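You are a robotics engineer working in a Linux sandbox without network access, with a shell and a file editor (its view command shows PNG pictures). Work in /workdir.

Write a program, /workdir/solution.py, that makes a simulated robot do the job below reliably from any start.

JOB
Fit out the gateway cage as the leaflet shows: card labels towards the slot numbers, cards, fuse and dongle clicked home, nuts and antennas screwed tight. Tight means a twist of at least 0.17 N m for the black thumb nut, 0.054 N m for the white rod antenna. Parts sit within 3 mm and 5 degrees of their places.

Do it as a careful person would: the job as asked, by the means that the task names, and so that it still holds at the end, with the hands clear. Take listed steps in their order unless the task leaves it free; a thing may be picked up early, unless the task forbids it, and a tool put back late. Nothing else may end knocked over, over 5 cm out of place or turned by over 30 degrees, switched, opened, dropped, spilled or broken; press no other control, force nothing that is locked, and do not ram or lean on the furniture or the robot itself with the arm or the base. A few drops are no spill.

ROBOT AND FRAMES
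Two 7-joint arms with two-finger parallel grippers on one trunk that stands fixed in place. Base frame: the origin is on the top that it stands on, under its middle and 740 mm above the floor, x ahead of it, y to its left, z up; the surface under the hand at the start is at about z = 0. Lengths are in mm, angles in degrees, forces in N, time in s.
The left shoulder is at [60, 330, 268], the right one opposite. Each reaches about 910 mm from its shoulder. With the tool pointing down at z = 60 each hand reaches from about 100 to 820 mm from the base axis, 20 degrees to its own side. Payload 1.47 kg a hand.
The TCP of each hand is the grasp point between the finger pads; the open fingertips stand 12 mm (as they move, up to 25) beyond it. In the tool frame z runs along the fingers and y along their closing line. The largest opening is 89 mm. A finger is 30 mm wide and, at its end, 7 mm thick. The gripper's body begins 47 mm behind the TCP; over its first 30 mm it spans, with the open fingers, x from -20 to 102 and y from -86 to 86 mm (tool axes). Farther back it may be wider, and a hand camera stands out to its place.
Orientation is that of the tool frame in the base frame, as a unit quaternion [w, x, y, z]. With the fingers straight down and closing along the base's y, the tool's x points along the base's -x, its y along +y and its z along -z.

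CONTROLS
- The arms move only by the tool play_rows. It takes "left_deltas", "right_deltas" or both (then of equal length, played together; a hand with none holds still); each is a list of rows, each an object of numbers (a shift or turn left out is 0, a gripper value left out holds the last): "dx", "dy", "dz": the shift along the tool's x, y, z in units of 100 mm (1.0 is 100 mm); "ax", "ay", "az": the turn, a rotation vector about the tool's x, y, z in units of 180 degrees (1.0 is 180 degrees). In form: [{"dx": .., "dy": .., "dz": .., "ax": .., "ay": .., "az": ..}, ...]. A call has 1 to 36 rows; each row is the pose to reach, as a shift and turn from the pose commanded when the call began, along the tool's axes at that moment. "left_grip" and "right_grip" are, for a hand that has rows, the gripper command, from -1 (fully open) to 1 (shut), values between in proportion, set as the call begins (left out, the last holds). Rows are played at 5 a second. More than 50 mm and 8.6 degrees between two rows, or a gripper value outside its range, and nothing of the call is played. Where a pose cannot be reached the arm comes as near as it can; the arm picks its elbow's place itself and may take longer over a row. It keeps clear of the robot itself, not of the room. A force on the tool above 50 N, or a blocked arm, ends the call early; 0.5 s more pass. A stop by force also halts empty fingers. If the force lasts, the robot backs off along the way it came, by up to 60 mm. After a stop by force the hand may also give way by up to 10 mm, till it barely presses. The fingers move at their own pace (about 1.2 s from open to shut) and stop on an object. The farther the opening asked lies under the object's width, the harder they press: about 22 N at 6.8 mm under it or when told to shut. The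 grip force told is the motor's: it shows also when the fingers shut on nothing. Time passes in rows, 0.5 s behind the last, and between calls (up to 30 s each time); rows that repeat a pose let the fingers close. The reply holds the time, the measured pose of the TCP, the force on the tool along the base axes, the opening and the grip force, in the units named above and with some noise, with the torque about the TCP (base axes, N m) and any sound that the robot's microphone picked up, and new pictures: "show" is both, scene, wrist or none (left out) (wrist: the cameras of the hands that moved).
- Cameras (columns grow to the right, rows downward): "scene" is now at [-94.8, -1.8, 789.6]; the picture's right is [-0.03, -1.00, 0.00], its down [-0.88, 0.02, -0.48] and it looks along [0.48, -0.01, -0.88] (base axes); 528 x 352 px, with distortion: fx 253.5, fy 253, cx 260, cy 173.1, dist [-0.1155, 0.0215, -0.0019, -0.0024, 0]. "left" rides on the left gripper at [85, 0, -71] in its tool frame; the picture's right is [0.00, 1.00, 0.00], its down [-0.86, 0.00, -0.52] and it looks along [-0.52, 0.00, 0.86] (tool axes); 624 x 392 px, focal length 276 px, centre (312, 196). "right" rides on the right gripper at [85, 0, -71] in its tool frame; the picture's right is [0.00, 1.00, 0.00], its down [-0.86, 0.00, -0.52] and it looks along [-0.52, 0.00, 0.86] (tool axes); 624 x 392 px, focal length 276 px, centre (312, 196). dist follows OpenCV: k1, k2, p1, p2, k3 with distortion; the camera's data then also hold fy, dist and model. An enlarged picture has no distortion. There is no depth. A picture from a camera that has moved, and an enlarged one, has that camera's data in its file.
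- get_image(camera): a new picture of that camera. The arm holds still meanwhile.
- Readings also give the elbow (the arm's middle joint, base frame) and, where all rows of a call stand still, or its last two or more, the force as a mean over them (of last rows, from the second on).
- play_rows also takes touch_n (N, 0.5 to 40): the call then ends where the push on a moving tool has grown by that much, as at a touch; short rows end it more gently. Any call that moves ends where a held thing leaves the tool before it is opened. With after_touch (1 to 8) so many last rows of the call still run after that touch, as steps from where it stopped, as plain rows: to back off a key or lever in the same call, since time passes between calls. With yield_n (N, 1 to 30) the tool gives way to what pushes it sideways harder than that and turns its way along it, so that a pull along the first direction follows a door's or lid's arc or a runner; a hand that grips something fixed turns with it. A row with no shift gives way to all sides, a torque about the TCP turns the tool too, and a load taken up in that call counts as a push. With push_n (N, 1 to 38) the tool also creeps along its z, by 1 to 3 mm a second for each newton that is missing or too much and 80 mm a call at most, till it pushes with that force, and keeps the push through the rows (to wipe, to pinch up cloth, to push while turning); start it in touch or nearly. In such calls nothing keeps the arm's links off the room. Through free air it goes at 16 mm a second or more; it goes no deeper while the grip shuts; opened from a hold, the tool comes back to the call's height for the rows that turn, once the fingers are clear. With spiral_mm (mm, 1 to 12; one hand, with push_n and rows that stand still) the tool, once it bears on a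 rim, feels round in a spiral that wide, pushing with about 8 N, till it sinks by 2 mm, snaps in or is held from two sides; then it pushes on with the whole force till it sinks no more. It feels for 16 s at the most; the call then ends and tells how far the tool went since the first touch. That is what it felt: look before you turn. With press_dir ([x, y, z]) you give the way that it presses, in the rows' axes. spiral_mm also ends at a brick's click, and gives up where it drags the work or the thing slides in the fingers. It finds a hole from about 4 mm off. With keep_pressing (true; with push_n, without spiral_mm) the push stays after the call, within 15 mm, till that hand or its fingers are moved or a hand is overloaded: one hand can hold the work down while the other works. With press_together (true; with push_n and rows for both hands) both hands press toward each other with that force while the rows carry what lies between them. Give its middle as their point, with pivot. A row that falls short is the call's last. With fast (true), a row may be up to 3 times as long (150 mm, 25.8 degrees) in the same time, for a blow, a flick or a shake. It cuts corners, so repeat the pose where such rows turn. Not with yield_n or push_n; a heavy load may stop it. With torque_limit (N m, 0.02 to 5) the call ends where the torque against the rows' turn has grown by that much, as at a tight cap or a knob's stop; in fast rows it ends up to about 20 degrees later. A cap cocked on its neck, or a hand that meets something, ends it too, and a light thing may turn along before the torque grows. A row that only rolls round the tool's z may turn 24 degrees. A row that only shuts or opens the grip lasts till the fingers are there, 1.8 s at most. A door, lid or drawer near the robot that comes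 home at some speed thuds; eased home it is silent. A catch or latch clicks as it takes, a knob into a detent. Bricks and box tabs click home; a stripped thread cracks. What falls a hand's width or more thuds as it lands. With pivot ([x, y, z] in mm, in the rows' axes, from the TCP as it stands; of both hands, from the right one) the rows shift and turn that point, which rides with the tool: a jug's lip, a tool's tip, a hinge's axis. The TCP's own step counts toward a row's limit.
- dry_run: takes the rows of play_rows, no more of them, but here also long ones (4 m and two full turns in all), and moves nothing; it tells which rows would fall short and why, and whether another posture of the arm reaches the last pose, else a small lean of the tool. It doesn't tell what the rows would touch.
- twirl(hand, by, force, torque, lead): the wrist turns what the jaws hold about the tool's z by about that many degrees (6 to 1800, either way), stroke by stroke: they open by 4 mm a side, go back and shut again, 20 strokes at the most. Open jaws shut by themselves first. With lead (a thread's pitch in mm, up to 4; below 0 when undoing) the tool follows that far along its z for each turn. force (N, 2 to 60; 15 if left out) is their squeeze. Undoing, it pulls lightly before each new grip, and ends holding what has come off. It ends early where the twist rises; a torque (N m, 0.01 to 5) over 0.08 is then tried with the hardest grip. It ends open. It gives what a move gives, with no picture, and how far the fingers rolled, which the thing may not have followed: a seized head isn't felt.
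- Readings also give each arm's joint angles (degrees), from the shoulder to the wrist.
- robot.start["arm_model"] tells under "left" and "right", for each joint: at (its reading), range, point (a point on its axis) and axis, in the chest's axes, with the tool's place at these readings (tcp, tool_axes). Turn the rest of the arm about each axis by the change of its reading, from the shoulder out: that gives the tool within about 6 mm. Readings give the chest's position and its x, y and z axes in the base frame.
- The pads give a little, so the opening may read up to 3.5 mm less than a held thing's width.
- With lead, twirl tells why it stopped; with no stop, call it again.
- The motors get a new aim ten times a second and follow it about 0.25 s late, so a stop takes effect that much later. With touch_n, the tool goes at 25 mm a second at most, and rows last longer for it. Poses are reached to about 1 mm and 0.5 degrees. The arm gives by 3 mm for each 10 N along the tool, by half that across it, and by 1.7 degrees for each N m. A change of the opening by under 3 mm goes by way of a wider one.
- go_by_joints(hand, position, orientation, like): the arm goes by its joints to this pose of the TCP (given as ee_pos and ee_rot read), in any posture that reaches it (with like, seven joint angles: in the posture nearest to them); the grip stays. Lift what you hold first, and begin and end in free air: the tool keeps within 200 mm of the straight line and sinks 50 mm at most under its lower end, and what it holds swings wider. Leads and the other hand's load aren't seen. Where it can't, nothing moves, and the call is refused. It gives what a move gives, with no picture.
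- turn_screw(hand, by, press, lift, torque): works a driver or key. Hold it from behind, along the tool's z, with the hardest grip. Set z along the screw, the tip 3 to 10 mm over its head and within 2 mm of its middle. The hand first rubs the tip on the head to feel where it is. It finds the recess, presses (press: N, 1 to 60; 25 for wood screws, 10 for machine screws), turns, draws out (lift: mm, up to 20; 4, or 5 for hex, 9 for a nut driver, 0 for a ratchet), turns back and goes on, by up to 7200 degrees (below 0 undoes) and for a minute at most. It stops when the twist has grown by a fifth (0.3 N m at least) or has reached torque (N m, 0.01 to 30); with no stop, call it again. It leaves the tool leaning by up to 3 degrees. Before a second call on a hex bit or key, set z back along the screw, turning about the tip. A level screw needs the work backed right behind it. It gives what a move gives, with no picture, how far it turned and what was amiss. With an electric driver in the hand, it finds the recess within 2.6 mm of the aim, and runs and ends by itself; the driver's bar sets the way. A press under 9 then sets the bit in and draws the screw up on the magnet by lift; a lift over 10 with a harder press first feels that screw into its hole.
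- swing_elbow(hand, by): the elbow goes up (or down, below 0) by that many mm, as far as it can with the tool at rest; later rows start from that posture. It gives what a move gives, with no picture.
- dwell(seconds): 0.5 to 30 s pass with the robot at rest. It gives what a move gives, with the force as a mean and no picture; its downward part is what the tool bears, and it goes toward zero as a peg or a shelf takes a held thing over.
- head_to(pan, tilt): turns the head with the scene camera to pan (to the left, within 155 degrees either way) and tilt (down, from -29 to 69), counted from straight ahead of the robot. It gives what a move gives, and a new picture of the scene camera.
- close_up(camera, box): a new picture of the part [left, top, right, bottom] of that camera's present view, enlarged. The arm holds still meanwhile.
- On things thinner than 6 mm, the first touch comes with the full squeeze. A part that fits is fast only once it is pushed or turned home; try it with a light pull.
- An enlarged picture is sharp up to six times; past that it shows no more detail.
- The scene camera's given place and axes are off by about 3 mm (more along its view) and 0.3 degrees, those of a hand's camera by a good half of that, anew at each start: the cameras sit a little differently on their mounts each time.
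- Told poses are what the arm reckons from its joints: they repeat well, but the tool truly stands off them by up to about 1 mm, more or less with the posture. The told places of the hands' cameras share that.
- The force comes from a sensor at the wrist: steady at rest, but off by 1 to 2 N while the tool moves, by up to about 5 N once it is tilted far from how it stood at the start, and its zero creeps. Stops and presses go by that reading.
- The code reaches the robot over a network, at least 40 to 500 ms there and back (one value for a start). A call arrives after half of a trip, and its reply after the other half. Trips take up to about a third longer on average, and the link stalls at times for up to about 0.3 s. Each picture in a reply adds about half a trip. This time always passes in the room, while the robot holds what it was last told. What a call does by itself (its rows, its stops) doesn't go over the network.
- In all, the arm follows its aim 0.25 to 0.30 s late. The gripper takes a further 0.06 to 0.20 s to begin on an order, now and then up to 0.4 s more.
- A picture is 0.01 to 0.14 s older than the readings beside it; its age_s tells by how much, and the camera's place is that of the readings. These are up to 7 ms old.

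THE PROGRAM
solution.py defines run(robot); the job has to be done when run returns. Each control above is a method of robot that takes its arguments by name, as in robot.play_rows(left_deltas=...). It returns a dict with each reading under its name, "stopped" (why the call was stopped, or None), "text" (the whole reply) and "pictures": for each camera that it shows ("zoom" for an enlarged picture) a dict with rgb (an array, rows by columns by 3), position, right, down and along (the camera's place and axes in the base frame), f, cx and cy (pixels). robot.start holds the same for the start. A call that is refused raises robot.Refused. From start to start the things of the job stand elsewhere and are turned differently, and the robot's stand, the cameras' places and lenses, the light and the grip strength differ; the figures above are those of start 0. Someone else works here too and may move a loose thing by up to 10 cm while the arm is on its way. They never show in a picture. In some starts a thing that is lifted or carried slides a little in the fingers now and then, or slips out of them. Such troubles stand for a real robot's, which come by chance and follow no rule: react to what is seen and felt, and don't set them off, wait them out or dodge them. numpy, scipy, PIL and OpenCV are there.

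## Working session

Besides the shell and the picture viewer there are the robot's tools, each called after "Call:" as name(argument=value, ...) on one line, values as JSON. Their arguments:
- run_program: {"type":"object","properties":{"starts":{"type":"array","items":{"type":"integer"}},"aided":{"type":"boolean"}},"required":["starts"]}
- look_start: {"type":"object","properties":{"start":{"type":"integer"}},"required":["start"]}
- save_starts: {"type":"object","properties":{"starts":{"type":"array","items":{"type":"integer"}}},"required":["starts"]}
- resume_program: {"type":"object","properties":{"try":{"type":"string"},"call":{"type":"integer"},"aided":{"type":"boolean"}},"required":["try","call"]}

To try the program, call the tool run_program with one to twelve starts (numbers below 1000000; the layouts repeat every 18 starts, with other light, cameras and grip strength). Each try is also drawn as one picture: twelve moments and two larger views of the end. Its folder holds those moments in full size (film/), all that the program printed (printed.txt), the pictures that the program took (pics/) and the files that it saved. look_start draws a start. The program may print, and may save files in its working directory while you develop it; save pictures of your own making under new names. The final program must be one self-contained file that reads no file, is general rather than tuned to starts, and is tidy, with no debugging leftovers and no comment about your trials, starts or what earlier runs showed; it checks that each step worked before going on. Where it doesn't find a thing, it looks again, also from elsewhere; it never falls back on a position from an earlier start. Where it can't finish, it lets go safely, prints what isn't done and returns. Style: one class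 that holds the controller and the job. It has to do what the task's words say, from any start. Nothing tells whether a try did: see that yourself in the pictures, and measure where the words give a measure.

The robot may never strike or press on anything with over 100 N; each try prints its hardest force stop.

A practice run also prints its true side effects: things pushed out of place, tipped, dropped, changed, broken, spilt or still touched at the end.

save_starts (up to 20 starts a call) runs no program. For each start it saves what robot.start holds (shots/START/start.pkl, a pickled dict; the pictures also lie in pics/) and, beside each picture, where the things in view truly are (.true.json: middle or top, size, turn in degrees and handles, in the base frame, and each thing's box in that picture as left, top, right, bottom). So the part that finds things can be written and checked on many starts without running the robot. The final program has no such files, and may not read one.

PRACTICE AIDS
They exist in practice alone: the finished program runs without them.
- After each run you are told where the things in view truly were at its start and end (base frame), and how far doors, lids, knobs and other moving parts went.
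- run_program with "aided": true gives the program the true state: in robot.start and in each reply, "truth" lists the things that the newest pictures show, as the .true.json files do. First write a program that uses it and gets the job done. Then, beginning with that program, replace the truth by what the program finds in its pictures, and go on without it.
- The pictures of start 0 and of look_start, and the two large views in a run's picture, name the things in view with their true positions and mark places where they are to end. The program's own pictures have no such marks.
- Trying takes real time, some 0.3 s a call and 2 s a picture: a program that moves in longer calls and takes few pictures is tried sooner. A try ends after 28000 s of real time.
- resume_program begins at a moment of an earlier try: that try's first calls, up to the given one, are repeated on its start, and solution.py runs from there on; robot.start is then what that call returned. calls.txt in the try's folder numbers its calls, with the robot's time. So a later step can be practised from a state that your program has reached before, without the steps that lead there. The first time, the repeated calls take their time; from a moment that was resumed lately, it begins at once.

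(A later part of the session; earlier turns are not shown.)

```bash
cd /workdir && cat src/07_views.py src/08_search.py
```

```text
# ---------------------------------------------------------------- pictures

EDGE_TURN = 10.0    # weight of an edge's direction against its place in a look-up
SHEET = 2000.0      # spacing that keeps views and colours apart in a look-up
UNHIDDEN = 15       # the bit of a pixel that the robot doesn't cover
MAT = np.array([86.0, 110.0, 122.0])


def white_balance(pictures):
    """Gains that bring the table's mat to its usual colour."""
    pixels = np.vstack([picture["rgb"][::6, ::6].reshape(-1, 3) for picture in pictures]) + 1.0
    blueness = pixels[:, 2] / pixels[:, 0]
    gains = MAT / np.median(pixels[blueness > np.percentile(blueness, 60)], 0)
    return np.clip(gains / gains[1], 0.88, 1.12) * np.clip(gains[1], 0.8, 1.25)


def colour_bits(image):
    """For each pixel, one bit for each colour of the palette that it may be."""
    hue, saturation, value = cv2.split(cv2.cvtColor(image, cv2.COLOR_RGB2HSV))
    hue = (hue + 30) % 360 - 30
    bits = np.zeros(hue.shape, np.uint16)
    for bit, (name, (h0, h1, s0, s1, v0, v1)) in enumerate(PALETTE.items()):
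        match = (hue >= h0) & (hue <= h1) & (saturation >= s0) & (saturation <= s1) & (value >= v0) & (value <= v1)
        if name == "black":
            match |= (saturation < 0.16) & (value < 92)
        bits |= match.astype(np.uint16) << bit
    return bits


def edge_bits(inside, outside):
    """The colours that an edge may bound: metal mirrors any, black shines grey and white is shaded."""
    value = inside.max(1)
    dull = np.ptp(inside, axis=1) < 0.16 * value
    return (colour_bits(np.vstack([inside, np.zeros((1, 3), np.float32)])[None])[0, :-1] | 1 << METAL | 1 << GREY
            | (dull & (value < np.minimum(outside.max(1), 130))) << BLACK
            | (dull & (value > 70) | (inside.min(1) > outside.min(1) + 25)) << WHITE)


def camera_pose(picture):
    pose = shift(*picture["position"])
    axes = np.column_stack([picture["right"], picture["down"], picture["along"]])
    pose[:3, :3] = Rotation.from_matrix(axes).as_matrix()
    return pose


def pixels_at(image, uv):
    """Interpolated pixel values at a list of picture points."""
    count = len(uv)
    grid = np.resize(uv.astype(np.float32), (count // 1024 + 1, 1024, 2))
    values = cv2.remap(image, grid, None, cv2.INTER_LINEAR, borderMode=cv2.BORDER_REPLICATE)
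    return values.reshape((-1,) + image.shape[2:])[:count]


def make_view(picture, pose, gains, blockers):
    """A picture with its colour classes and its edge points, each listed once for either side."""
    image = cv2.GaussianBlur(picture["rgb"].astype(np.float32), (0, 0), 0.9)
    gx, gy = (cv2.Scharr(image, cv2.CV_32F, *order, scale=1 / 32) for order in ((1, 0), (0, 1)))
    xx, yy, xy = dot(gx, gx), dot(gy, gy), dot(gx, gy)
    strength = np.sqrt((xx + yy + np.hypot(xx - yy, 2 * xy)) / 6)
    rows, columns = np.nonzero(strength[2:-2, 2:-2] > 1.2 + 3.5 * np.percentile(strength[::4, ::4], 25))
    at = (rows + 2, columns + 2)
    angle = np.arctan2(2 * xy[at], xx[at] - yy[at]) / 2
    uv, normal = np.column_stack(at[::-1]), np.column_stack([np.cos(angle), np.sin(angle)])
    here, before, after = strength[at], pixels_at(strength, uv - normal), pixels_at(strength, uv + normal)
    crest = (here > before) & (here >= after)
    offset = (after - before)[crest] / (2 * (2 * here - before - after)[crest])
    uv, normal = uv[crest] + offset[:, None] * normal[crest], normal[crest]
    uv, normal = np.vstack([uv, uv]), np.vstack([normal, -normal])
    image *= gains
    inside, outside = pixels_at(image, uv - 2 * normal), pixels_at(image, uv + 2 * normal)
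    view = Record(pose=pose, eye=pose[:3, 3], f=picture["f"], centre=np.array([picture["cx"], picture["cy"]]) - 0.5,
                  size=np.array(image.shape[1::-1]), blockers=blockers,
                  edges=np.column_stack([uv, EDGE_TURN * normal]), edge_colours=edge_bits(inside, outside))
    grid = (np.stack(np.meshgrid(*[np.arange(3.5, n, 8) for n in view.size]), -1) - view.centre) / view.f
    rays = rotated(pose, unit(np.dstack([grid, np.ones(grid.shape[:2])])))
    free, view.steep = (cv2.resize(mask.astype(np.uint8), view.size, interpolation=cv2.INTER_NEAREST) for mask in
                        (~hidden(view.eye, view.eye + 700 * rays, blockers), rays[..., Z] < -0.62))
    view.colours = (colour_bits(image) | 1 << UNHIDDEN) * free
    return view


def project(view, points):
    """Picture points, depths, and whether they fall inside the picture."""
    local = (points - view.eye) @ view.pose[:3, :3]
    depth = np.maximum(local[..., Z], 1.0)
    uv = view.centre + view.f * local[..., :2] / depth[..., None]
    return uv, depth, ((uv > 3) & (uv < view.size - 4)).all(-1) & (depth > 20)


def in_the_way(eye, centre, radius, solid):
    """Those boxes that may hide part of a ball from the eye."""
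    grown = solid[..., 4] + radius
    start, end = (dot(np.swapaxes(solid[..., :3], 1, 2), (point - solid[..., 3])[:, None]) for point in (eye, centre))
    pace = 1 / (end - start + 1e-12)
    enter, leave = (-start * pace - grown * abs(pace)).max(1), (-start * pace + grown * abs(pace)).min(1)
    return solid[np.maximum(enter, 0) < np.minimum(leave, 1)]


def outline(shape, pose, eye, others):
    """Edge points of a model that an eye sees, with their outward normals, in the model's frame."""
    edges, back = shape.edges, inv(pose)
    local_eye = placed(back, eye[None])[0]
    sight = unit(local_eye - edges.point)
    front_a, front_b = dot(sight, edges.face_a) > 0, dot(sight, edges.face_b) > 0
    outward = unit(np.cross(edges.along, sight))
    outward[dot(outward, edges.face_a + edges.face_b) < 0] *= -1
    shown = np.where(edges.radius > 0, (front_a != front_b) | ~edges.face_a.any(1), front_a | front_b)
    index = np.flatnonzero(shown & (abs(dot(sight, edges.along)) < 0.97))
    points = edges.point[index] + edges.radius[index, None] * outward[index]
    others = in_the_way(eye, placed(pose, shape.centre[None])[0], shape.radius, others)
    free = ~hidden(local_eye, points, joined([shape.opaque, moved(back, others)]))
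    return index[free], points[free], outward[index[free]]


def evidence(shape, views, around=None, reach=0.0):
    """The edge points of the views that have a model's colours, ready for look-up."""
    rows = [np.full((1, 4), -1e6)]
    for number, view in enumerate(views):
        near = True
        if around is not None:
            uv, depth, _ = project(view, around)
            near = norm(view.edges[:, :2] - uv) < 1.6 * view.f * reach / depth
        for colour in np.unique(shape.edges.colour):
            chosen = near & (view.edge_colours >> colour & 1 > 0)
            rows.append(view.edges[chosen] + [SHEET * number, SHEET * colour, 0, 0])
    return Record(views=views, tree=cKDTree(np.vstack(rows), balanced_tree=False, compact_nodes=False))


def sightings(shape, pose, views, others, most):
    """The model's edge points that show in the views, as flat arrays."""
    rows, middle = [], placed(pose, shape.centre[None])[0]
    for number, view in enumerate(views):
        uv, depth, _ = project(view, middle)
        if (abs(uv - view.size / 2) < view.size / 2 + view.f * shape.radius / depth).all():
            index, points, outward = outline(shape, pose, view.eye, joined([others, view.blockers]))
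            inside = project(view, placed(pose, points))[2]
            rows.append((np.full(inside.sum(), number), index[inside], points[inside], outward[inside]))
    if sum(len(row[0]) for row in rows) < 12:
        return None
    number, index, points, outward = map(np.concatenate, zip(*rows))
    keep = np.random.default_rng(0).permutation(len(number))[:most]
    number, index = number[keep], index[keep]
    return Record(view=number, index=index, point=points[keep], outward=outward[keep], total=len(points),
                  sheet=SHEET * np.column_stack([number, shape.edges.colour[index]]),
                  camera=np.array([view.pose for view in views])[number],
                  f=np.array([view.f for view in views])[number],
                  centre=np.array([view.centre for view in views])[number])


def misfit(seen, pose, tree, reach):
    """How far out the nearest like edge lies from each sighted point (mm), and mm per pixel."""
    local = ((placed(pose, seen.point) - seen.camera[:, :3, 3])[:, None] @ seen.camera[:, :3, :3])[:, 0]
    normal = (rotated(pose, seen.outward)[:, None] @ seen.camera[:, :3, :2])[:, 0]
    depth = np.maximum(local[:, Z], 1.0)
    uv = seen.sheet + seen.centre + seen.f[:, None] * local[:, :2] / depth[:, None]
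    pixel, normal = depth * norm(normal) / seen.f, unit(normal)
    distance, nearest = tree.query(np.column_stack([uv, EDGE_TURN * normal]),
                                   distance_upper_bound=6 + reach / np.median(pixel))
    found = tree.data[np.minimum(nearest, tree.n - 1)]
    across = dot(found[:, :2] - uv, normal)
    beside = norm(found[:, :2] - uv - across[:, None] * normal)
    alike = (np.isfinite(distance) & (dot(found[:, 2:], normal) > 0.87 * EDGE_TURN)
             & (beside < 2 + 0.6 * reach / pixel))
    return np.where(alike, across * pixel, 1e3), pixel


def fit(shape, pose, proof, others, slack, scales=(4, 2, 1, 0.4), most=700, frame=np.eye(4)):
    """Moves a model onto the edges in the views, from coarse to fine scales (mm).

    slack is how far it may move along and about the axes of a frame within it (mm, degrees).
    """
    prior, axes = pose, frame[:3, :3].T
    strain = np.block([[axes, np.cross(frame[:3, 3], axes)], [np.zeros((3, 3)), np.degrees(axes)]]) / np.c_[list(slack)]
    stiffness = strain.T @ strain
    seen, seen_at = None, None
    for scale in scales:
        if seen is None or np.hypot(*apart(seen_at, pose)) > 3:
            seen, seen_at = sightings(shape, pose, proof.views, others, most), pose
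        if seen is None:
            return Record(pose=pose, score=0.0, total=0, doubt=np.array(slack, float))
        slopes = np.column_stack([seen.outward, np.cross(seen.point, seen.outward)])
        for _ in range(6):
            error, pixel = misfit(seen, pose, proof.tree, 2.5 * scale)
            width = np.maximum(scale, 0.7 * pixel)
            weight = np.exp(-0.5 * (error / (1.3 * width)) ** 2) / width ** 2 * min(1, 100 / len(error))
            curvature = slopes.T @ (weight[:, None] * slopes) + stiffness
            pull = slopes.T @ (weight * error) - stiffness @ untwist(inv(prior) @ pose)
            damping = np.diag(np.repeat([1, shape.radius ** 2], 3)) * 0.05 / scale ** 2
            step = np.linalg.solve(curvature + damping, pull)
            pose = pose @ twist(step)
            if norm(step[:3]) + shape.radius * norm(step[3:]) < 0.1 * scale:
                break
    error, pixel = misfit(seen, pose, proof.tree, 1.0)
    match = np.exp(-0.5 * (error / np.maximum(max(scales[-1], 0.5), 0.7 * pixel)) ** 2)
    doubt = np.sqrt(np.diag(np.linalg.inv(curvature))) * np.repeat([1, 180 / np.pi], 3)
    return Record(pose=pose, score=match.mean(), total=seen.total, doubt=doubt, seen=seen, match=match, error=error)



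def mount_error(shape, pose, proof, others, slack):
    """How a camera truly sits against its told place, from its views of one thing all round."""
    stiffness = np.diag(1 / (np.array([*slack, 2, 2, 2, 0.3, 0.3, 0.3]) * np.tile(np.repeat([1, np.pi / 180], 3), 2)) ** 2)
    seen = sightings(shape, pose, proof.views, others, 4000)
    told, total = seen.camera, np.zeros(12)
    point, outward = (dot((inv(told) @ pose)[:, :3], np.column_stack([rows, np.full(len(rows), one)])[:, None])
                      for rows, one in ((seen.point, 1), (seen.outward, 0)))
    slopes = np.column_stack([seen.outward, np.cross(seen.point, seen.outward), -outward, -np.cross(point, outward)])
    for scale in np.repeat([2, 1, 0.5, 0.3], 5):
        seen.camera = told @ twist(total[6:])
        error, pixel = misfit(seen, pose @ twist(total[:6]), proof.tree, 2.5 * scale)
        width = np.maximum(scale, 0.5 * pixel)
        weight = 0.2 * np.exp(-0.5 * (error / (1.3 * width)) ** 2) / width ** 2
        total += np.linalg.solve(slopes.T @ (weight[:, None] * slopes) + stiffness,
                                 slopes.T @ (weight * error) - stiffness @ total)
    return twist(total[6:]), pose @ twist(total[:6])


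# ---------------------------------------------------------------- finding things

CELL = 4.0
HEADINGS = 8
ROUND = ("nut", "fuse", "antenna")
LEVEL = ("cage", "tray")
PLAINEST_FIRST = ("red card", "yellow card", "orange card", "green card", "fan", "blue card", "black card",
                  "lock bar", "filter", "dongle", "fuse", "antenna", "nut")
LEANING = [(15, 0), (30, 0), (45, 0)] + list(itertools.product((60, 71, 81, 91, 101, 112), range(-30, 31, 10)))


def rests(kind):
    """The tilts and rolls in which a thing rests on a flat surface, and those in which it may be propped."""
    if kind in LEVEL:
        return [(0, 0)], []
    if kind == "lock bar":
        return [(0, 0)], [(4, 0), (8, 0), (14, 0), (20, 0)]
    if kind == "nut":
        return [(0, 0)], [(20, 0), (90, 0)]
    if kind in ("fuse", "antenna", "dongle"):
        return [(0, 0), (90, 0)], [(12, 0), (75, 0), (105, 0), (0, 90)]
    return [(0, 0), (81 if "card" in kind else 90, 0)], LEANING


def look_volume(views, low, high):
    """For each cell over the table, the share of the views that show there each colour, and edges of each heading."""
    origin = np.array([low[X], low[Y], -CELL])
    nx, ny = ((np.array(high) - low) / CELL).astype(int)
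    counts = np.zeros((32, ny, nx, 16 + HEADINGS), np.uint8)
    for view in views:
        lens = np.array([[view.f, 0, view.centre[0]], [0, view.f, view.centre[1]], [0, 0, 1]])
        bits, edges = view.colours * view.steep, view.edges[:len(view.edges) // 2]
        edges = edges[bits[edges[:, 1].astype(int), edges[:, 0].astype(int)] > 0]
        rays = rotated(view.pose, np.column_stack([(edges[:, :2] - view.centre) / view.f, np.ones(len(edges))]))
        across = unit(np.cross(rays, edges[:, 3:1:-1] * [1, -1] @ view.pose[:3, :2].T)[:, :2])
        heading = np.floor(np.arctan2(across[:, Y], across[:, X]) * HEADINGS / np.pi).astype(int)
        channels = 16 + np.array([[heading], [heading + 1]]) % HEADINGS
        for level, layer in enumerate(counts):
            plane = (lens @ (inv(view.pose) @ shift(*origin) @ shift(z=CELL * level))[:3])[:, [X, Y, 3]] * [CELL, CELL, 1]
            warped = cv2.warpPerspective(bits, plane, (nx, ny), flags=cv2.INTER_NEAREST | cv2.WARP_INVERSE_MAP)
            layer[..., :16] += np.unpackbits(warped.view(np.uint8), bitorder="little").reshape(ny, nx, 16)
            places = (view.eye - origin + rays * (origin[Z] + CELL * level - view.eye[Z]) / rays[:, Z:])[:, :2]
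            cells = np.clip(np.round([(places + side * across) / CELL for side in SIDES]), 0, [nx - 1, ny - 1]).astype(int)
            layer[cells[..., Y], cells[..., X], channels] += 1
    for layer in counts:
        layer[:] = np.minimum(layer / np.maximum(layer[..., UNHIDDEN, None], np.float32(2)), 1) * 255
        layer[[0, -1]] = layer[:, [0, -1]] = 0
    return Record(share=np.ascontiguousarray(np.moveaxis(counts, -1, 0)), origin=origin)


def stencil(shape, lean):
    """What a leaning model shows from above: colours within, none of them around it, and level edges."""
    eye, faces, pick = np.array([0, 0, 500.0]), shape.faces, np.random.default_rng(0).permutation
    points = placed(lean, faces.point)
    up = (rotated(lean, faces.normal)[:, Z] > 0.3) & ~hidden(eye, points, moved(lean, shape.opaque))
    index, rim, outward = outline(shape, lean, eye, boxes())
    rim, outward, along = placed(lean, rim), rotated(lean, outward), rotated(lean, shape.edges.along[index])
    clear = ~hidden(eye, 2 * (rim + 7 * outward) - eye, moved(lean, shape.solid))
    inner, outer, lines = (pick(np.flatnonzero(mask))[:most] for mask, most in
                           ((up, 90), (clear, 40), (abs(along[:, Z]) < 0.6, 80)))
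    weights = np.bincount(faces.colour[inner])[faces.colour[inner]] ** -0.6
    colour = COLOURS.index("red") if shape is CAGE else np.bincount(faces.colour[up]).argmax()
    like = points[up & (faces.colour == colour)]
    anchor = like[np.argmin(norm(like - like.mean(0)))]
    return Record(point=np.vstack([points[inner], (rim + 7 * outward)[outer], rim[lines]]) - anchor,
                  colour=np.concatenate([faces.colour[inner], shape.edges.colour[index[outer]]]),
                  heading=np.degrees(np.arctan2(along[lines, X], -along[lines, Y])), anchor=anchor, key=colour,
                  weight=np.concatenate([0.6 * weights / weights.sum(), np.full(len(outer), -0.5 / len(outer)),
                                         np.full(len(lines), 1 / len(lines))]) / 255)


def hunches(kind, leans, volume, heights, count):
    """The poses, well apart and not under other things, in which a leaning thing suits the volume best."""
    shape, flat = SHAPES[kind], volume.share.ravel()
    strides, cells, found = np.array(volume.share.strides), {}, []
    for tilt, roll in leans:
        lean = turn(X, roll) @ turn(Y, tilt)
        marks = stencil(shape, lean)
        if marks.key not in cells:
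            places = np.argwhere(volume.share[marks.key] > 60)[:, ::-1]
            cells[marks.key] = places[volume.origin[Z] + CELL * places[:, Z] > heights[places[:, Y], places[:, X]]]
        lowest = volume.origin[Z] + CELL * cells[marks.key][:, Z] - marks.anchor[Z] + foot(shape, lean)
        places = cells[marks.key][(lowest > -4) & (lowest < (3 if kind in LEVEL else 16))]
        starts, order = places @ strides[:0:-1], np.random.default_rng(0).permutation(len(marks.point))
        for yaw in np.linspace(0, 360, int(0.8 * norm(marks.point[:, :2]).max()) * bool(len(places)), endpoint=False):
            channels = np.append(marks.colour, 16 + np.round((marks.heading + yaw) * HEADINGS / 180) % HEADINGS)
            offsets = np.column_stack([np.round(rotated(turn(Z, yaw), marks.point) / CELL), channels]).astype(int) @ strides[::-1]
            best, scores = np.arange(len(starts)), 0
            for batch, keep in zip(np.split(order, [10, 40]), (1500, 150, 150)):
                scores = scores + marks.weight[batch] @ flat.take(offsets[batch, None] + starts[best], mode="clip")
                kept = np.argpartition(-scores, min(keep, len(scores) - 1))[:keep]
                best, scores = best[kept], scores[kept]
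            for _ in range(5):
                k = scores.argmax()
                found.append((scores[k], places[best[k]], yaw, marks.anchor, lean))
                scores[abs(places[best] - places[best[k]]).max(1) < 4] = 0
    found.sort(key=lambda hunch: -hunch[0])
    corners, chosen = shape.centre + 0.7 * shape.radius * np.vstack([np.eye(3), -np.eye(3)]), []
    for score, place, yaw, anchor, lean in found[:400]:
        pose = shift(*volume.origin + CELL * place) @ turn(Z, yaw) @ shift(*-anchor) @ lean
        here = placed(pose, corners[2::3] if kind in ROUND else corners)
        fresh = all(max(norm(here[:, None] - there).min(1).max(), norm(here[-1] - there[-1])) > 6 for _, there in chosen)
        nearby = sum(norm(here.mean(0) - there.mean(0)) < 0.6 * shape.radius for _, there in chosen)
        if score > 0.3 and fresh and nearby < count / 3 and len(chosen) < count:
            chosen.append((pose, here))
    return [pose for pose, _ in chosen]


def skyline(volume, solid):
    """How high the boxes stand over each column of a volume."""
    heights = np.full(volume.share.shape[2:], -9.0)
    signs = np.array(list(itertools.product(SIDES, repeat=3)))
    outlines = [box[:, 3] + (signs * box[:, 4]) @ box[:, :3].T for box in solid]
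    for points in sorted(outlines, key=lambda points: points[:, Z].max()):
        hull = cv2.convexHull(np.round((points - volume.origin)[:, :2] / CELL).astype(np.int32))
        cv2.fillConvexPoly(heights, hull, points[:, Z].max())
    return heights


def foot(shape, pose):
    return placed(pose, shape.edges.point)[:, Z].min()


def loose_slack(kind):
    return (8, 8, 1, 0.3, 0.3, 8) if kind in LEVEL else (8, 8, 8, 10, 10, 10)


def candidates(kind, volume, views, others):
    """Fitted poses that a thing may have, the likeliest first."""
    shape, results, heights = SHAPES[kind], [], skyline(volume, others)
    stable, propped = rests(kind)
    slack = loose_slack(kind)
    for leans, count in [([lean], 6) for lean in stable] + [(propped, 9)]:
        for pose in hunches(kind, leans, volume, heights, count):
            middle = placed(pose, shape.centre[None])[0]
            near = sorted((view for view in views if project(view, middle)[2]), key=lambda view: norm(view.eye - middle))[:7]
            result = fit(shape, pose, evidence(shape, near, middle, shape.radius + 10), others, slack, (3, 1.5, 0.7), 300)
            tilt, lowest = np.degrees(np.arccos(np.clip(result.pose[Z, Z], -1, 1))), foot(shape, result.pose)
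            likely = 0.3 if lowest < -4 else 1 if min(abs(tilt - rest) for rest, _ in stable) < 5 else 0.8
            results.append(Record(pose=result.pose, merit=likely * result.score * result.total / (result.total + 40)
                                  * np.sqrt(colour_match(shape, result.pose, near, others))))
    return sorted(results, key=lambda result: -result.merit)


def colour_match(shape, pose, views, others):
    """The share of a model's faces that have their colour in the views, small pieces counting more."""
    faces, hits, tries = shape.faces, np.zeros(len(COLOURS)), np.zeros(len(COLOURS))
    points, normals = placed(pose, faces.point), rotated(pose, faces.normal)
    middle = placed(pose, shape.centre[None])[0]
    lit = normals[:, Z] > np.where(np.isin(faces.colour, (WHITE, METAL)), 0.5, -0.1)
    for view in views:
        uv, _, inside = project(view, points)
        index = np.flatnonzero(inside & lit & (dot(normals, unit(view.eye - points)) > 0.35))
        solid = joined([moved(pose, shape.opaque), in_the_way(view.eye, middle, shape.radius, others)])
        index = index[~hidden(view.eye, points[index], solid)]
        bits = view.colours[tuple(np.round(uv[index, ::-1]).astype(int).T)]
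        np.add.at(hits, faces.colour[index], bits >> faces.colour[index] & 1)
        np.add.at(tries, faces.colour[index], bits >> UNHIDDEN)
    return (hits / np.sqrt(tries + 1)).sum() / max(np.sqrt(tries).sum(), 1)


def straightened(picture):
    """A picture of the head's camera without its lens's distortion."""
    lens, plain = (np.array([[picture["f"], 0, picture["cx"]], [0, fy, picture["cy"]], [0, 0, 1]])
                   for fy in (picture.get("fy", picture["f"]), picture["f"]))
    return {**picture, "rgb": cv2.undistort(picture["rgb"], lens, np.array(picture.get("dist", [0.0] * 5)), None, plain)}


def colours_at(picture, points):
    """A picture's colours where it shows the points, not a number for those outside it."""
    local = placed(inv(camera_pose(picture)), points.reshape(-1, 3))
    uv = [picture["cx"], picture["cy"]] + picture["f"] * local[:, :2] / np.maximum(local[:, Z:], 1)
    colours = pixels_at(cv2.blur(picture["rgb"], (3, 3)), uv) + 3.0
    colours[((uv < 0) | (uv > picture["rgb"].shape[1::-1])).any(1)] = np.nan
    return colours.reshape(points.shape)


def table_corners(pictures):
    """The near right and the far left corner of the blue mat."""
    grid = np.stack(np.meshgrid(np.arange(-200, 1000, 4.0), np.arange(-1100, 1100, 4.0), [0.0]), -1)[:, :, 0]
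    colours = np.array([colours_at(picture, grid) for picture in pictures])
    blueness = colours[..., 2] / colours[..., 0]
    usual = np.nanpercentile(blueness[:, norm(grid - [300, 0, 0]) < 350], 80)
    mat = cv2.morphologyEx((blueness > 0.87 * usual).any(0).astype(np.uint8), cv2.MORPH_OPEN, np.ones((7, 7)))
    _, patches, sizes, _ = cv2.connectedComponentsWithStats(cv2.dilate(mat, np.ones((25, 25))))
    points = grid[(patches == 1 + sizes[1:, cv2.CC_STAT_AREA].argmax()) & (mat > 0)]
    return np.percentile(points[:, :2], [0.1, 99.9], axis=0)


def leaflet_pose(pictures, low, high):
    """Where the leaflet leans at the back of the table, by the bright rim of its lower half."""
    rim = np.array([(0, y, -1, 0) for y in np.linspace(-200, 200, 21)]
                   + [(x, 210 * side, 0, side) for x in np.linspace(10, 150, 10) for side in SIDES])
    pairs = np.pad([rim[:, :2] + away * rim[:, 2:] for away in (-6, 8)], ((0, 0), (0, 0), (0, 1)))
    x, y, yaw = np.meshgrid(high[X] - np.arange(150, 280, 5), np.arange(low[Y] + 200, high[Y] - 200, 6), np.arange(-8, 9, 2))
    poses = (shift(x, y) @ turn(Z, yaw) @ turn(Y, -LEAFLET_SLOPE)).reshape(-1, 1, 4, 4)
    contrast = 0
    for picture in pictures:
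        red = colours_at(picture, placed(poses, pairs))[..., 0]
        contrast = contrast + np.nansum(np.clip(red[:, 0] - red[:, 1], -20, 60), 1)
    return poses[contrast.argmax(), 0]
```

```bash
cd /workdir && cat src/09_grasps.py src/10_class.py src/20_motion.py
```

```text
# ---------------------------------------------------------------- ways to hold the things

def handhold(frame, width, half, cost=0.0, least=90.0):
    """Two opposite faces. The fingers close along the frame's y and best come along its z."""
    return Record(frame=frame, width=width, half=half, cost=cost, least=least)


def handholds(kind):
    """A thing's handholds, and the room at its top that a second hand needs."""
    above = turn(X, 180)
    if kind in ROUND:
        middle, width, half = {"nut": (10.5, 23.7, 6.5), "fuse": (23, 14, 11), "antenna": (33, 12.6, 31)}[kind]
        return ([handhold(shift(z=middle) @ turn(Z, yaw) @ above, width, (4, half), least=60) for yaw in range(0, 180, 15)],
                boxes((-20, 20, -20, 20, middle + half - 11, 200)))
    if kind == "dongle":
        return ([handhold(shift(z=27) @ turn(Z, 90) @ above, 9, (8, 17)), handhold(shift(z=27) @ above, 18, (4, 17), 8)],
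                boxes((-20, 20, -20, 20, 31, 200)))
    if kind == "lock bar":
        return ([handhold(shift(x, 0, 4.3) @ above, 14.2, (15, 4.3), 0.4 * abs(x), 150) for x in range(-90, 91, 30)],
                boxes((-20, 20, -20, 20, 0, 200)))
    holds = [handhold(shift(z=11.5) @ above, 30, (4.5 if kind == "filter" else 6, 8.5), least=70)]
    middle, width = (1.2, 2.4) if "card" in kind else (-33, 70.4) if kind == "fan" else (-34.2, 67.5)
    holds += [handhold(shift(0, 42 * end, middle) @ turn(Y, 90) @ turn(Z, 90), width, (14, 11.5), 20 * (end > 0))
              for end in SIDES]
    return holds, boxes((-18, 18, -33, 33, 3, 200))


@functools.cache
def grasp_families(kind):
    """For each handhold, the tool poses in the thing's frame whose pads cover enough of it.

    Each has a cost, a further cost as the final grasp, and one as a grasp to hand the thing over from.
    """
    holds, top_room = handholds(kind)
    families = []
    for hold in holds:
        if kind in ROUND and families:
            families.append(Record(**{**vars(families[0]), "poses": hold.frame @ inv(holds[0].frame) @ families[0].poses}))
            continue
        extent = max(hold.half)
        angle, side, depth = (values.ravel() for values in np.meshgrid(
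            np.arange(-180, 180, 15), 2.5 * np.arange(-(extent + 12) // 2.5, (extent + 12) / 2.5), np.arange(8, -extent, -1.5)))
        tips = turn(Y, angle) @ shift(side, 0, depth)
        face = np.array([(x, 0, z) for x in spread(hold.half[0], 1) for z in spread(hold.half[1], 1)])
        local = placed(inv(tips), face)
        area = ((abs(local[..., X]) < 14.5) & (local[..., Z] < -0.5) & (local[..., Z] > -38)).sum(1)
        enough = area >= hold.least
        poses = hold.frame @ tips[enough] @ shift(z=-fingertip(hold.width))
        angle, side, depth, area = angle[enough], side[enough], depth[enough], area[enough]
        own = np.minimum(*[gap(moved(poses, hand_boxes(min(hold.width + spare, WIDE_OPEN))), SHAPES[kind].solid)
                           for spare in (5, 14)])
        free = own > 1.5
        cost = hold.cost + 30 * hold.least / np.minimum(area, 2.2 * hold.least) + 0.2 * abs(side) + 0.05 * depth
        lean = np.where(hold.frame[Z, Z] < -0.9, abs(angle), 180)
        final = np.where(lean > (0 if kind in ("nut", "antenna") else 45), np.inf, 0.02 * lean ** 2)
        final += np.where(lean == 0, (5 if kind in ROUND else 0.5) * abs(side), 0)
        shared = gap(moved(poses, hand_boxes(min(hold.width + 10, WIDE_OPEN))), top_room, 3)
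        shared = np.where(shared > 0.5, 3 * (3 - shared), 80)
        order = np.flatnonzero(free)[np.argsort((cost + np.minimum(final, 50 + shared))[free])]
        groups = np.column_stack([angle, np.round(side / 7.5), depth // np.where(angle == 0, 1.5, 3), shared < 80])
        kept = order[np.unique(groups[order], axis=0, return_index=True)[1]]
        families.append(Record(poses=np.vstack([poses[kept], poses[kept] @ turn(Z, 180)]), width=hold.width,
                               cost=np.tile(cost[kept], 2), final=np.tile(final[kept], 2), shared=np.tile(shared[kept], 2)))
    return families


def like_turns(kind):
    """The turns about its own z that leave a thing the same."""
    return turn(Z, np.arange(0, 360, 15 if kind in ROUND else 360 if "card" in kind else 180))


def lowest_point(solid):
    return (solid[..., Z, 3] - dot(abs(solid[..., Z, :3]), solid[..., 4])).min(-1)


def middle_of(thing):
    return placed(thing.pose, thing.shape.centre[None])[0]


def levelled(pose):
    return shift(*pose[:2, 3]) @ turn(Z, np.degrees(np.arctan2(pose[Y, X], pose[X, X])))


# ---------------------------------------------------------------- the job

PLATE_TOP = 2.4
STANDOFF = 35.0             # from where the fingers go straight in to a grasp
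HANDOVER = 45.0             # what a handover costs beside a posture's strain
HOLD_SLACK = (2, 0.3, 2, 0.7, 5, 2)
SURE, FAIR = 0.5, 0.33      # merits of a fit that needs no closer look, and that counts as found


class CageFitter:
    def __init__(self, robot):
        self.robot, self.state, self.random = robot, dict(robot.start), np.random.default_rng(0)
        self.arms, self.held, self.things = {}, dict.fromkeys(HANDS), []
        for hand in HANDS:
            arm = robot.start["arm_model"][hand]
            sign = np.sign(arm["axis"][0][Z])
            self.arms[hand] = Record(shoulder=np.add(arm["point"][0], robot.start["chest position"]),
                                     limits=np.array(arm["range"]), signs=np.array([sign, 1] * 3 + [sign]),
                                     camera_error=np.eye(4), gains=None)
        self.room = self.table = None
        self.cage = self.add("cage")
        self.trays = [self.add("tray") for _ in range(2)]
        self.steps = self.leaflet_steps()

    def add(self, kind, host=None, seat=None, name=None):
        """Adds a thing to look for; seat is its place in the frame of the thing that takes it."""
        self.things.append(Record(kind=kind, name=name or kind, shape=SHAPES[kind], host=host, seat=seat,
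                                  pose=None, fitted=False, failed=[]))
        return self.things[-1]

    def leaflet_steps(self):
        cage = self.cage
        cooling = [self.add(kind, cage, shift(x, 0, CAGE_TOP)) for kind, x in (("fan", -77), ("filter", -97))]
        cards = {slot: self.add(f"{colour} card", cage, shift(SLOTS[slot - 1], 0, CAGE_TOP), f"{colour} card of slot {slot}")
                 for slot, colour in ((2, "green"), (1, "red"), (4, "black"), (3, "yellow"),
                                      (7, "orange"), (6, "blue"), (5, "green"))}
        return [*cooling, *cards.values(),
                self.add("lock bar", cage, shift(0, STUDS[0][Y], CAGE_TOP + PLATE_TOP)),
                *[self.add("nut", cage, shift(*stud, CAGE_TOP + PLATE_TOP + 8.8), f"nut {n}") for n, stud in enumerate(STUDS, 1)],
                self.add("fuse", cards[1], shift(0, SOCKET_Y, PLATE_TOP)),
                self.add("dongle", cards[4], shift(0, SOCKET_Y, PLATE_TOP)),
                *[self.add("antenna", cards[slot], shift(0, SOCKET_Y, 5.5), f"antenna of slot {slot}") for slot in (3, 7)]]

    def say(self, text):
        print(f"{self.state['time']:6.0f} s  {text}")

    # ------------------------------------------------------------ controller

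    def call(self, control, **arguments):
        reply = getattr(self.robot, control)(**arguments)
        self.state = {**self.state, **reply}
        return reply

    def tool(self, hand):
        w, x, y, z = self.state[hand + "_ee_rot"]
        pose = shift(*self.state[hand + "_ee_pos"])
        pose[:3, :3] = Rotation.from_quat([x, y, z, w]).as_matrix()
        return pose

    def joints(self, hand):
        return np.array(self.state[hand + "_joint angles"], float)

    def opening(self, hand):
        return float(np.clip(self.state[hand + "_gripper_width"], 0, WIDE_OPEN))

    def force(self, hand):
        return np.array(self.state[hand + "_wrist_force"], float)

    def play(self, hand, steps, opening=None, **options):
        """Plays steps (shift, rotation vector in radians) from the commanded pose."""
        scale = [100, 100, 100, np.pi, np.pi, np.pi]
        options[hand + "_deltas"] = [dict(zip(("dx", "dy", "dz", "ax", "ay", "az"), step.tolist()))
                                     for step in np.asarray(steps) / scale]
        if opening is not None:
            options[hand + "_grip"] = float(np.clip(1 - 2 * opening / WIDE_OPEN, -1, 1))
        return self.call("play_rows", **options)

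    def glide(self, hand, goal, pace=35.0, rest=0, **options):
        """Moves the tool in a straight line, pace mm a row, then stands still for rest rows."""
        step = untwist(inv(self.tool(hand)) @ goal)
        count = max(1, np.ceil(norm(step[:3]) / pace), np.ceil(np.degrees(norm(step[3:])) / 7))
        count = int(min(count, 36 - rest))
        shares = np.minimum(np.arange(1, count + rest + 1) / count, 1)
        return self.play(hand, shares[:, None] * step, **options)

    def insist(self, reply):
        if reply["stopped"]:
            raise RuntimeError(f"a move was stopped: {reply['stopped']}")

    def grip(self, hand, opening):
        return self.play(hand, np.zeros((2, 6)), opening)

    # ------------------------------------------------------------ arm postures and paths

    def link_poses(self, hand, joints):
        """Poses of the seven links and of the tool."""
        arm = self.arms[hand]
        pose, poses = shift(*arm.shoulder), []
        for i, axis in enumerate(JOINT_AXES):
            pose = pose @ shift(*JOINT_OFFSETS[i]) @ turn(axis, arm.signs[i] * joints[..., i])
            poses.append(pose)
        return poses + [pose @ FLANGE_TO_TCP]

    def postures(self, hand, goals):
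        """Joint angles and their strain for tool poses, one set for each of several elbow places."""
        arm = self.arms[hand]
        swivel = np.radians([0, -15, 15, -35, 35, -60, 60, -90, 90])
        flange = (goals @ inv(FLANGE_TO_TCP))[..., None, :3, :]
        upper, fore, (out, _, up) = JOINT_OFFSETS[2] + JOINT_OFFSETS[3], JOINT_OFFSETS[4], JOINT_OFFSETS[6]
        straight = np.arctan2(upper[X], upper[Z]) - np.arctan2(fore[X], fore[Z])
        hub = flange[..., 3] - up * flange[..., Z] - arm.shoulder + np.zeros((len(swivel), 3))
        wrist = hub
        for _ in range(12):
            bend = (dot(wrist, wrist) - upper @ upper - fore @ fore) / (2 * norm(upper) * norm(fore))
            q4 = np.arccos(np.clip(bend, -1, 1)) + straight
            ahead = upper[X] + fore[X] * np.cos(q4) + fore[Z] * np.sin(q4)
            above = upper[Z] - fore[X] * np.sin(q4) + fore[Z] * np.cos(q4)
            level = wrist[..., X] ** 2 + wrist[..., Y] ** 2 - (ahead * np.sin(swivel)) ** 2
            radius = np.sqrt(np.maximum(level, 0))
            q1 = np.arctan2(wrist[..., Y], wrist[..., X]) - np.arctan2(ahead * np.sin(swivel), radius)
            q2 = np.arctan2(radius, wrist[..., Z]) - np.arctan2(ahead * np.cos(swivel), above)
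            rows = [flange[..., i, :3] for i in (X, Y, Z)]
            for axis, angle in zip(JOINT_AXES, (q1, q2, swivel, q4)):
                i, j, cos, sin = (axis + 1) % 3, (axis + 2) % 3, np.cos(angle)[..., None], np.sin(angle)[..., None]
                rows[i], rows[j] = cos * rows[i] + sin * rows[j], cos * rows[j] - sin * rows[i]
            q7 = np.arctan2(rows[Z][..., Y], -rows[Z][..., X])
            offset = np.cos(q7)[..., None] * flange[..., X] - np.sin(q7)[..., None] * flange[..., Y]
            miss = hub - out * offset - wrist
            wrist = wrist + 0.8 * miss
        q5 = np.arctan2(rows[Y][..., Z], rows[X][..., Z])
        q6 = np.arccos(np.clip(rows[Z][..., Z], -1, 1))
        joints = np.degrees(np.stack(np.broadcast_arrays(q1, q2, swivel, q4, q5, q6, q7), -1)) * arm.signs
        joints = (joints + 180) % 360 - 180
        spare = np.minimum(joints - arm.limits[:, 0], arm.limits[:, 1] - joints).min(-1)
        strain = (20 * swivel ** 2 + 0.02 * np.maximum(35 - spare, 0) ** 2 + 2 * q5 ** 2
                  + 0.03 * np.maximum(joints[..., 3] - 140, 0) ** 2
                  + 150 * np.maximum(0.6 - np.sin(q6), 0) ** 2)
        usable = ((norm(miss) < 1) & (level > 60 ** 2) & (spare > 7) & (np.sin(q6) > 0.25)
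                  & (abs(joints[..., 0]) < 125) & (joints[..., 3] > 40) & (joints[..., 3] < 163))
        return joints, np.where(usable, strain, np.inf)

    def load_boxes(self, hand):
        """The hand with what it holds, in the tool's frame."""
        held = self.held[hand]
        own = hand_boxes(self.opening(hand))
        return joined([own, moved(held.mount, held.thing.shape.solid)]) if held else own

    def arm_boxes(self, hand, joints=None, load=None):
        """Boxes of the links and of the loaded hand, as they stand now unless told otherwise."""
        poses = self.link_poses(hand, self.joints(hand) if joints is None else joints)
        return (joined([moved(pose, link) for pose, link in zip(poses, LINKS)]),
                moved(poses[-1], self.load_boxes(hand) if load is None else load))

    def surroundings(self, *without, part="solid"):
        """Boxes of the room, the robot's stand and every known thing that no hand holds."""
        skipped = list(without) + [held.thing for held in self.held.values() if held]
        return joined([self.room] + [moved(thing.pose, getattr(thing.shape, part)) for thing in self.things
                                     if thing.pose is not None and not any(thing is s for s in skipped)])

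    def leeway(self, hand, joints, load, obstacles):
        """Room to spare for the links and for the loaded hand in each posture."""
        links, tool = self.arm_boxes(hand, joints, load)
        for_links = np.minimum(gap(links[:, 2:], obstacles), gap(links[:, 6:], links[:, :3]) + 10) - 12
        return for_links, np.minimum(gap(tool, obstacles), gap(tool, links[:, :6]) - 5)

    def airspace(self, hand, other_joints=None):
        """What an arm keeps clear of on its way: the room, the other arm and all that may stand on the table."""
        return joined([self.surroundings(), CLUTTER, *self.arm_boxes(OTHER[hand], other_joints)])

    def options(self, hand, chains, penalty=0.0, load=None, obstacles=None, most=1500):
        """Yields, best first, the chains of tool poses that the arm can follow in one posture.

        The hand has to be in free air at a chain's first pose, the links at all of them.
        Unless obstacles are given, the other arm is taken to be parked.
        """
        load = self.load_boxes(hand) if load is None else load
        obstacles = self.airspace(hand, PARKED[OTHER[hand]]) if obstacles is None else obstacles
        joints, strain = self.postures(hand, chains)
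        way = abs(joints[:, 0] - self.joints(hand)).max(-1)
        cost = strain.max(1) + 0.04 * way + np.reshape(penalty, (-1, 1))
        cost[(abs(np.diff(joints, axis=1)) > 70).any((1, 3))] = np.inf
        order = np.argsort(cost, axis=None)[:min(np.isfinite(cost).sum(), most)]
        for first in range(0, len(order), 30):
            chain, branch = np.unravel_index(order[first:first + 30], cost.shape)
            tried = joints[chain, :, branch]
            for_links, for_hand = (room.reshape(tried.shape[:2]) for room in
                                   self.leeway(hand, tried.reshape(-1, 7), load, obstacles))
            for k in np.flatnonzero((for_links.min(1) > 0) & (for_hand[:, 0] > 8)):
                yield Record(hand=hand, index=chain[k], poses=chains[chain[k]], joints=tried[k],
                             cost=cost[chain[k], branch[k]])

    def route(self, hand, goal):
        """Postures on a free way to the goal posture, each reached by plain joint motion, or None."""
        start, load, obstacles = self.joints(hand), self.load_boxes(hand), self.airspace(hand)
        ends = np.array([start, goal])
        ends_links, ends_hand = self.leeway(hand, ends, load, obstacles)

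        def free(a, b):
            joints = np.linspace(a, b, int(abs(a - b).max() / 3) + 3)
            path = self.link_poses(hand, joints)[-1][:, :3, 3]
            if (norm(path - np.linspace(path[0], path[-1], len(path))).max() > 180
                    or path[:, Z].min() < min(path[0, Z], path[-1, Z]) - 40):
                return False
            for_links, for_hand = self.leeway(hand, joints, load, obstacles)
            from_ends = abs(joints[:, None] - ends).max(-1)
            return ((for_links > np.minimum((ends_links - 4 + 0.1 * from_ends).min(1), 0)).all()
                    and (for_hand > np.minimum((np.minimum(ends_hand - 3, 6) + 0.3 * from_ends).min(1), 20)).all())

        if free(start, goal):
            return [goal]
        lifted, strain = self.postures(hand, shift(z=np.array([50, 110, 180]))[:, None] @ self.link_poses(hand, ends)[-1])
        nearest = np.argmin(abs(lifted - ends[:, None]).sum(-1) + strain, -1)
        lifted = np.take_along_axis(lifted, nearest[..., None, None], 2).reshape(-1, 7)
        line = np.linspace(start, goal, 5)
        raised = np.vstack([line + share * (PARKED[hand] - line) * [0, 1, 1, 1, 1, 1, 0] for share in (0.15, 0.35, 0.7)])
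        blends = self.random.dirichlet([1, 1, 0.8], 40) @ np.array([start, goal, PARKED[hand]])
        blends[10:] += self.random.normal(0, 15, (30, 7))
        limits = self.arms[hand].limits + [6, -6]
        nodes = np.vstack([ends, np.clip(np.vstack([lifted, raised, PARKED[hand], blends]), *limits.T)])
        usable = np.minimum(*self.leeway(hand, nodes, load, obstacles)) > 2
        nodes = nodes[usable | (np.arange(len(nodes)) < 2)]
        lengths, checked = norm(nodes[:, None] - nodes) + 40, set()
        for _ in range(500):
            before = dijkstra(lengths, indices=0, return_predecessors=True)[1]
            if before[1] < 0:
                break
            path = [1]
            while path[0]:
                path.insert(0, before[path[0]])
            for leg in zip(path, path[1:]):
                if leg not in checked and not free(*nodes[list(leg)]):
                    lengths[leg] = lengths[leg[::-1]] = np.inf
                    break
                checked.add(leg)
            else:
                return list(nodes[path[1:]])
        return None

    def travel(self, hand, goal, tries=3):
        """Brings the arm into a posture through free air; tells whether there was a way."""
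        route = self.route(hand, goal)
        try:
            for joints in route or []:
                pose = self.link_poses(hand, joints)[-1]
                x, y, z, w = Rotation.from_matrix(pose[:3, :3]).as_quat().tolist()
                self.insist(self.call("go_by_joints", hand=hand, position=pose[:3, 3].tolist(),
                                      orientation=[w, x, y, z], like=joints.tolist()))
        except self.robot.Refused:
            between = self.random.dirichlet([4, 2, 1]) @ np.array([self.joints(hand), goal, PARKED[hand]])
            if tries and min(self.leeway(hand, between[None], self.load_boxes(hand), self.airspace(hand))) > 10:
                self.travel(hand, between, 0)
            return tries > 0 and self.travel(hand, goal, tries - 1)
        return route is not None

    def take_up(self, options):
        """Travels to the start of the best of the options that there is a way to, and gives it, or None."""
        for option in itertools.islice(options, 0, 40, 8):
            if self.travel(option.hand, option.joints[0]):
                return option
        return None

    def park(self, hand):
        if abs(self.joints(hand) - PARKED[hand])[:6].max() > 8:
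            self.rise(hand)
            if not self.travel(hand, np.append(PARKED[hand][:6], np.clip(self.joints(hand)[6], -60, 60))):
                raise RuntimeError(f"the {hand} arm can't get out of the way")

    def rise(self, hand):
        """Lifts the hand and its load straight up, over all that stands on the table."""
        missing = CRUISE - lowest_point(moved(self.tool(hand), self.load_boxes(hand)))
        if missing > 12:
            self.insist(self.glide(hand, shift(z=missing) @ self.tool(hand), pace=15))
```

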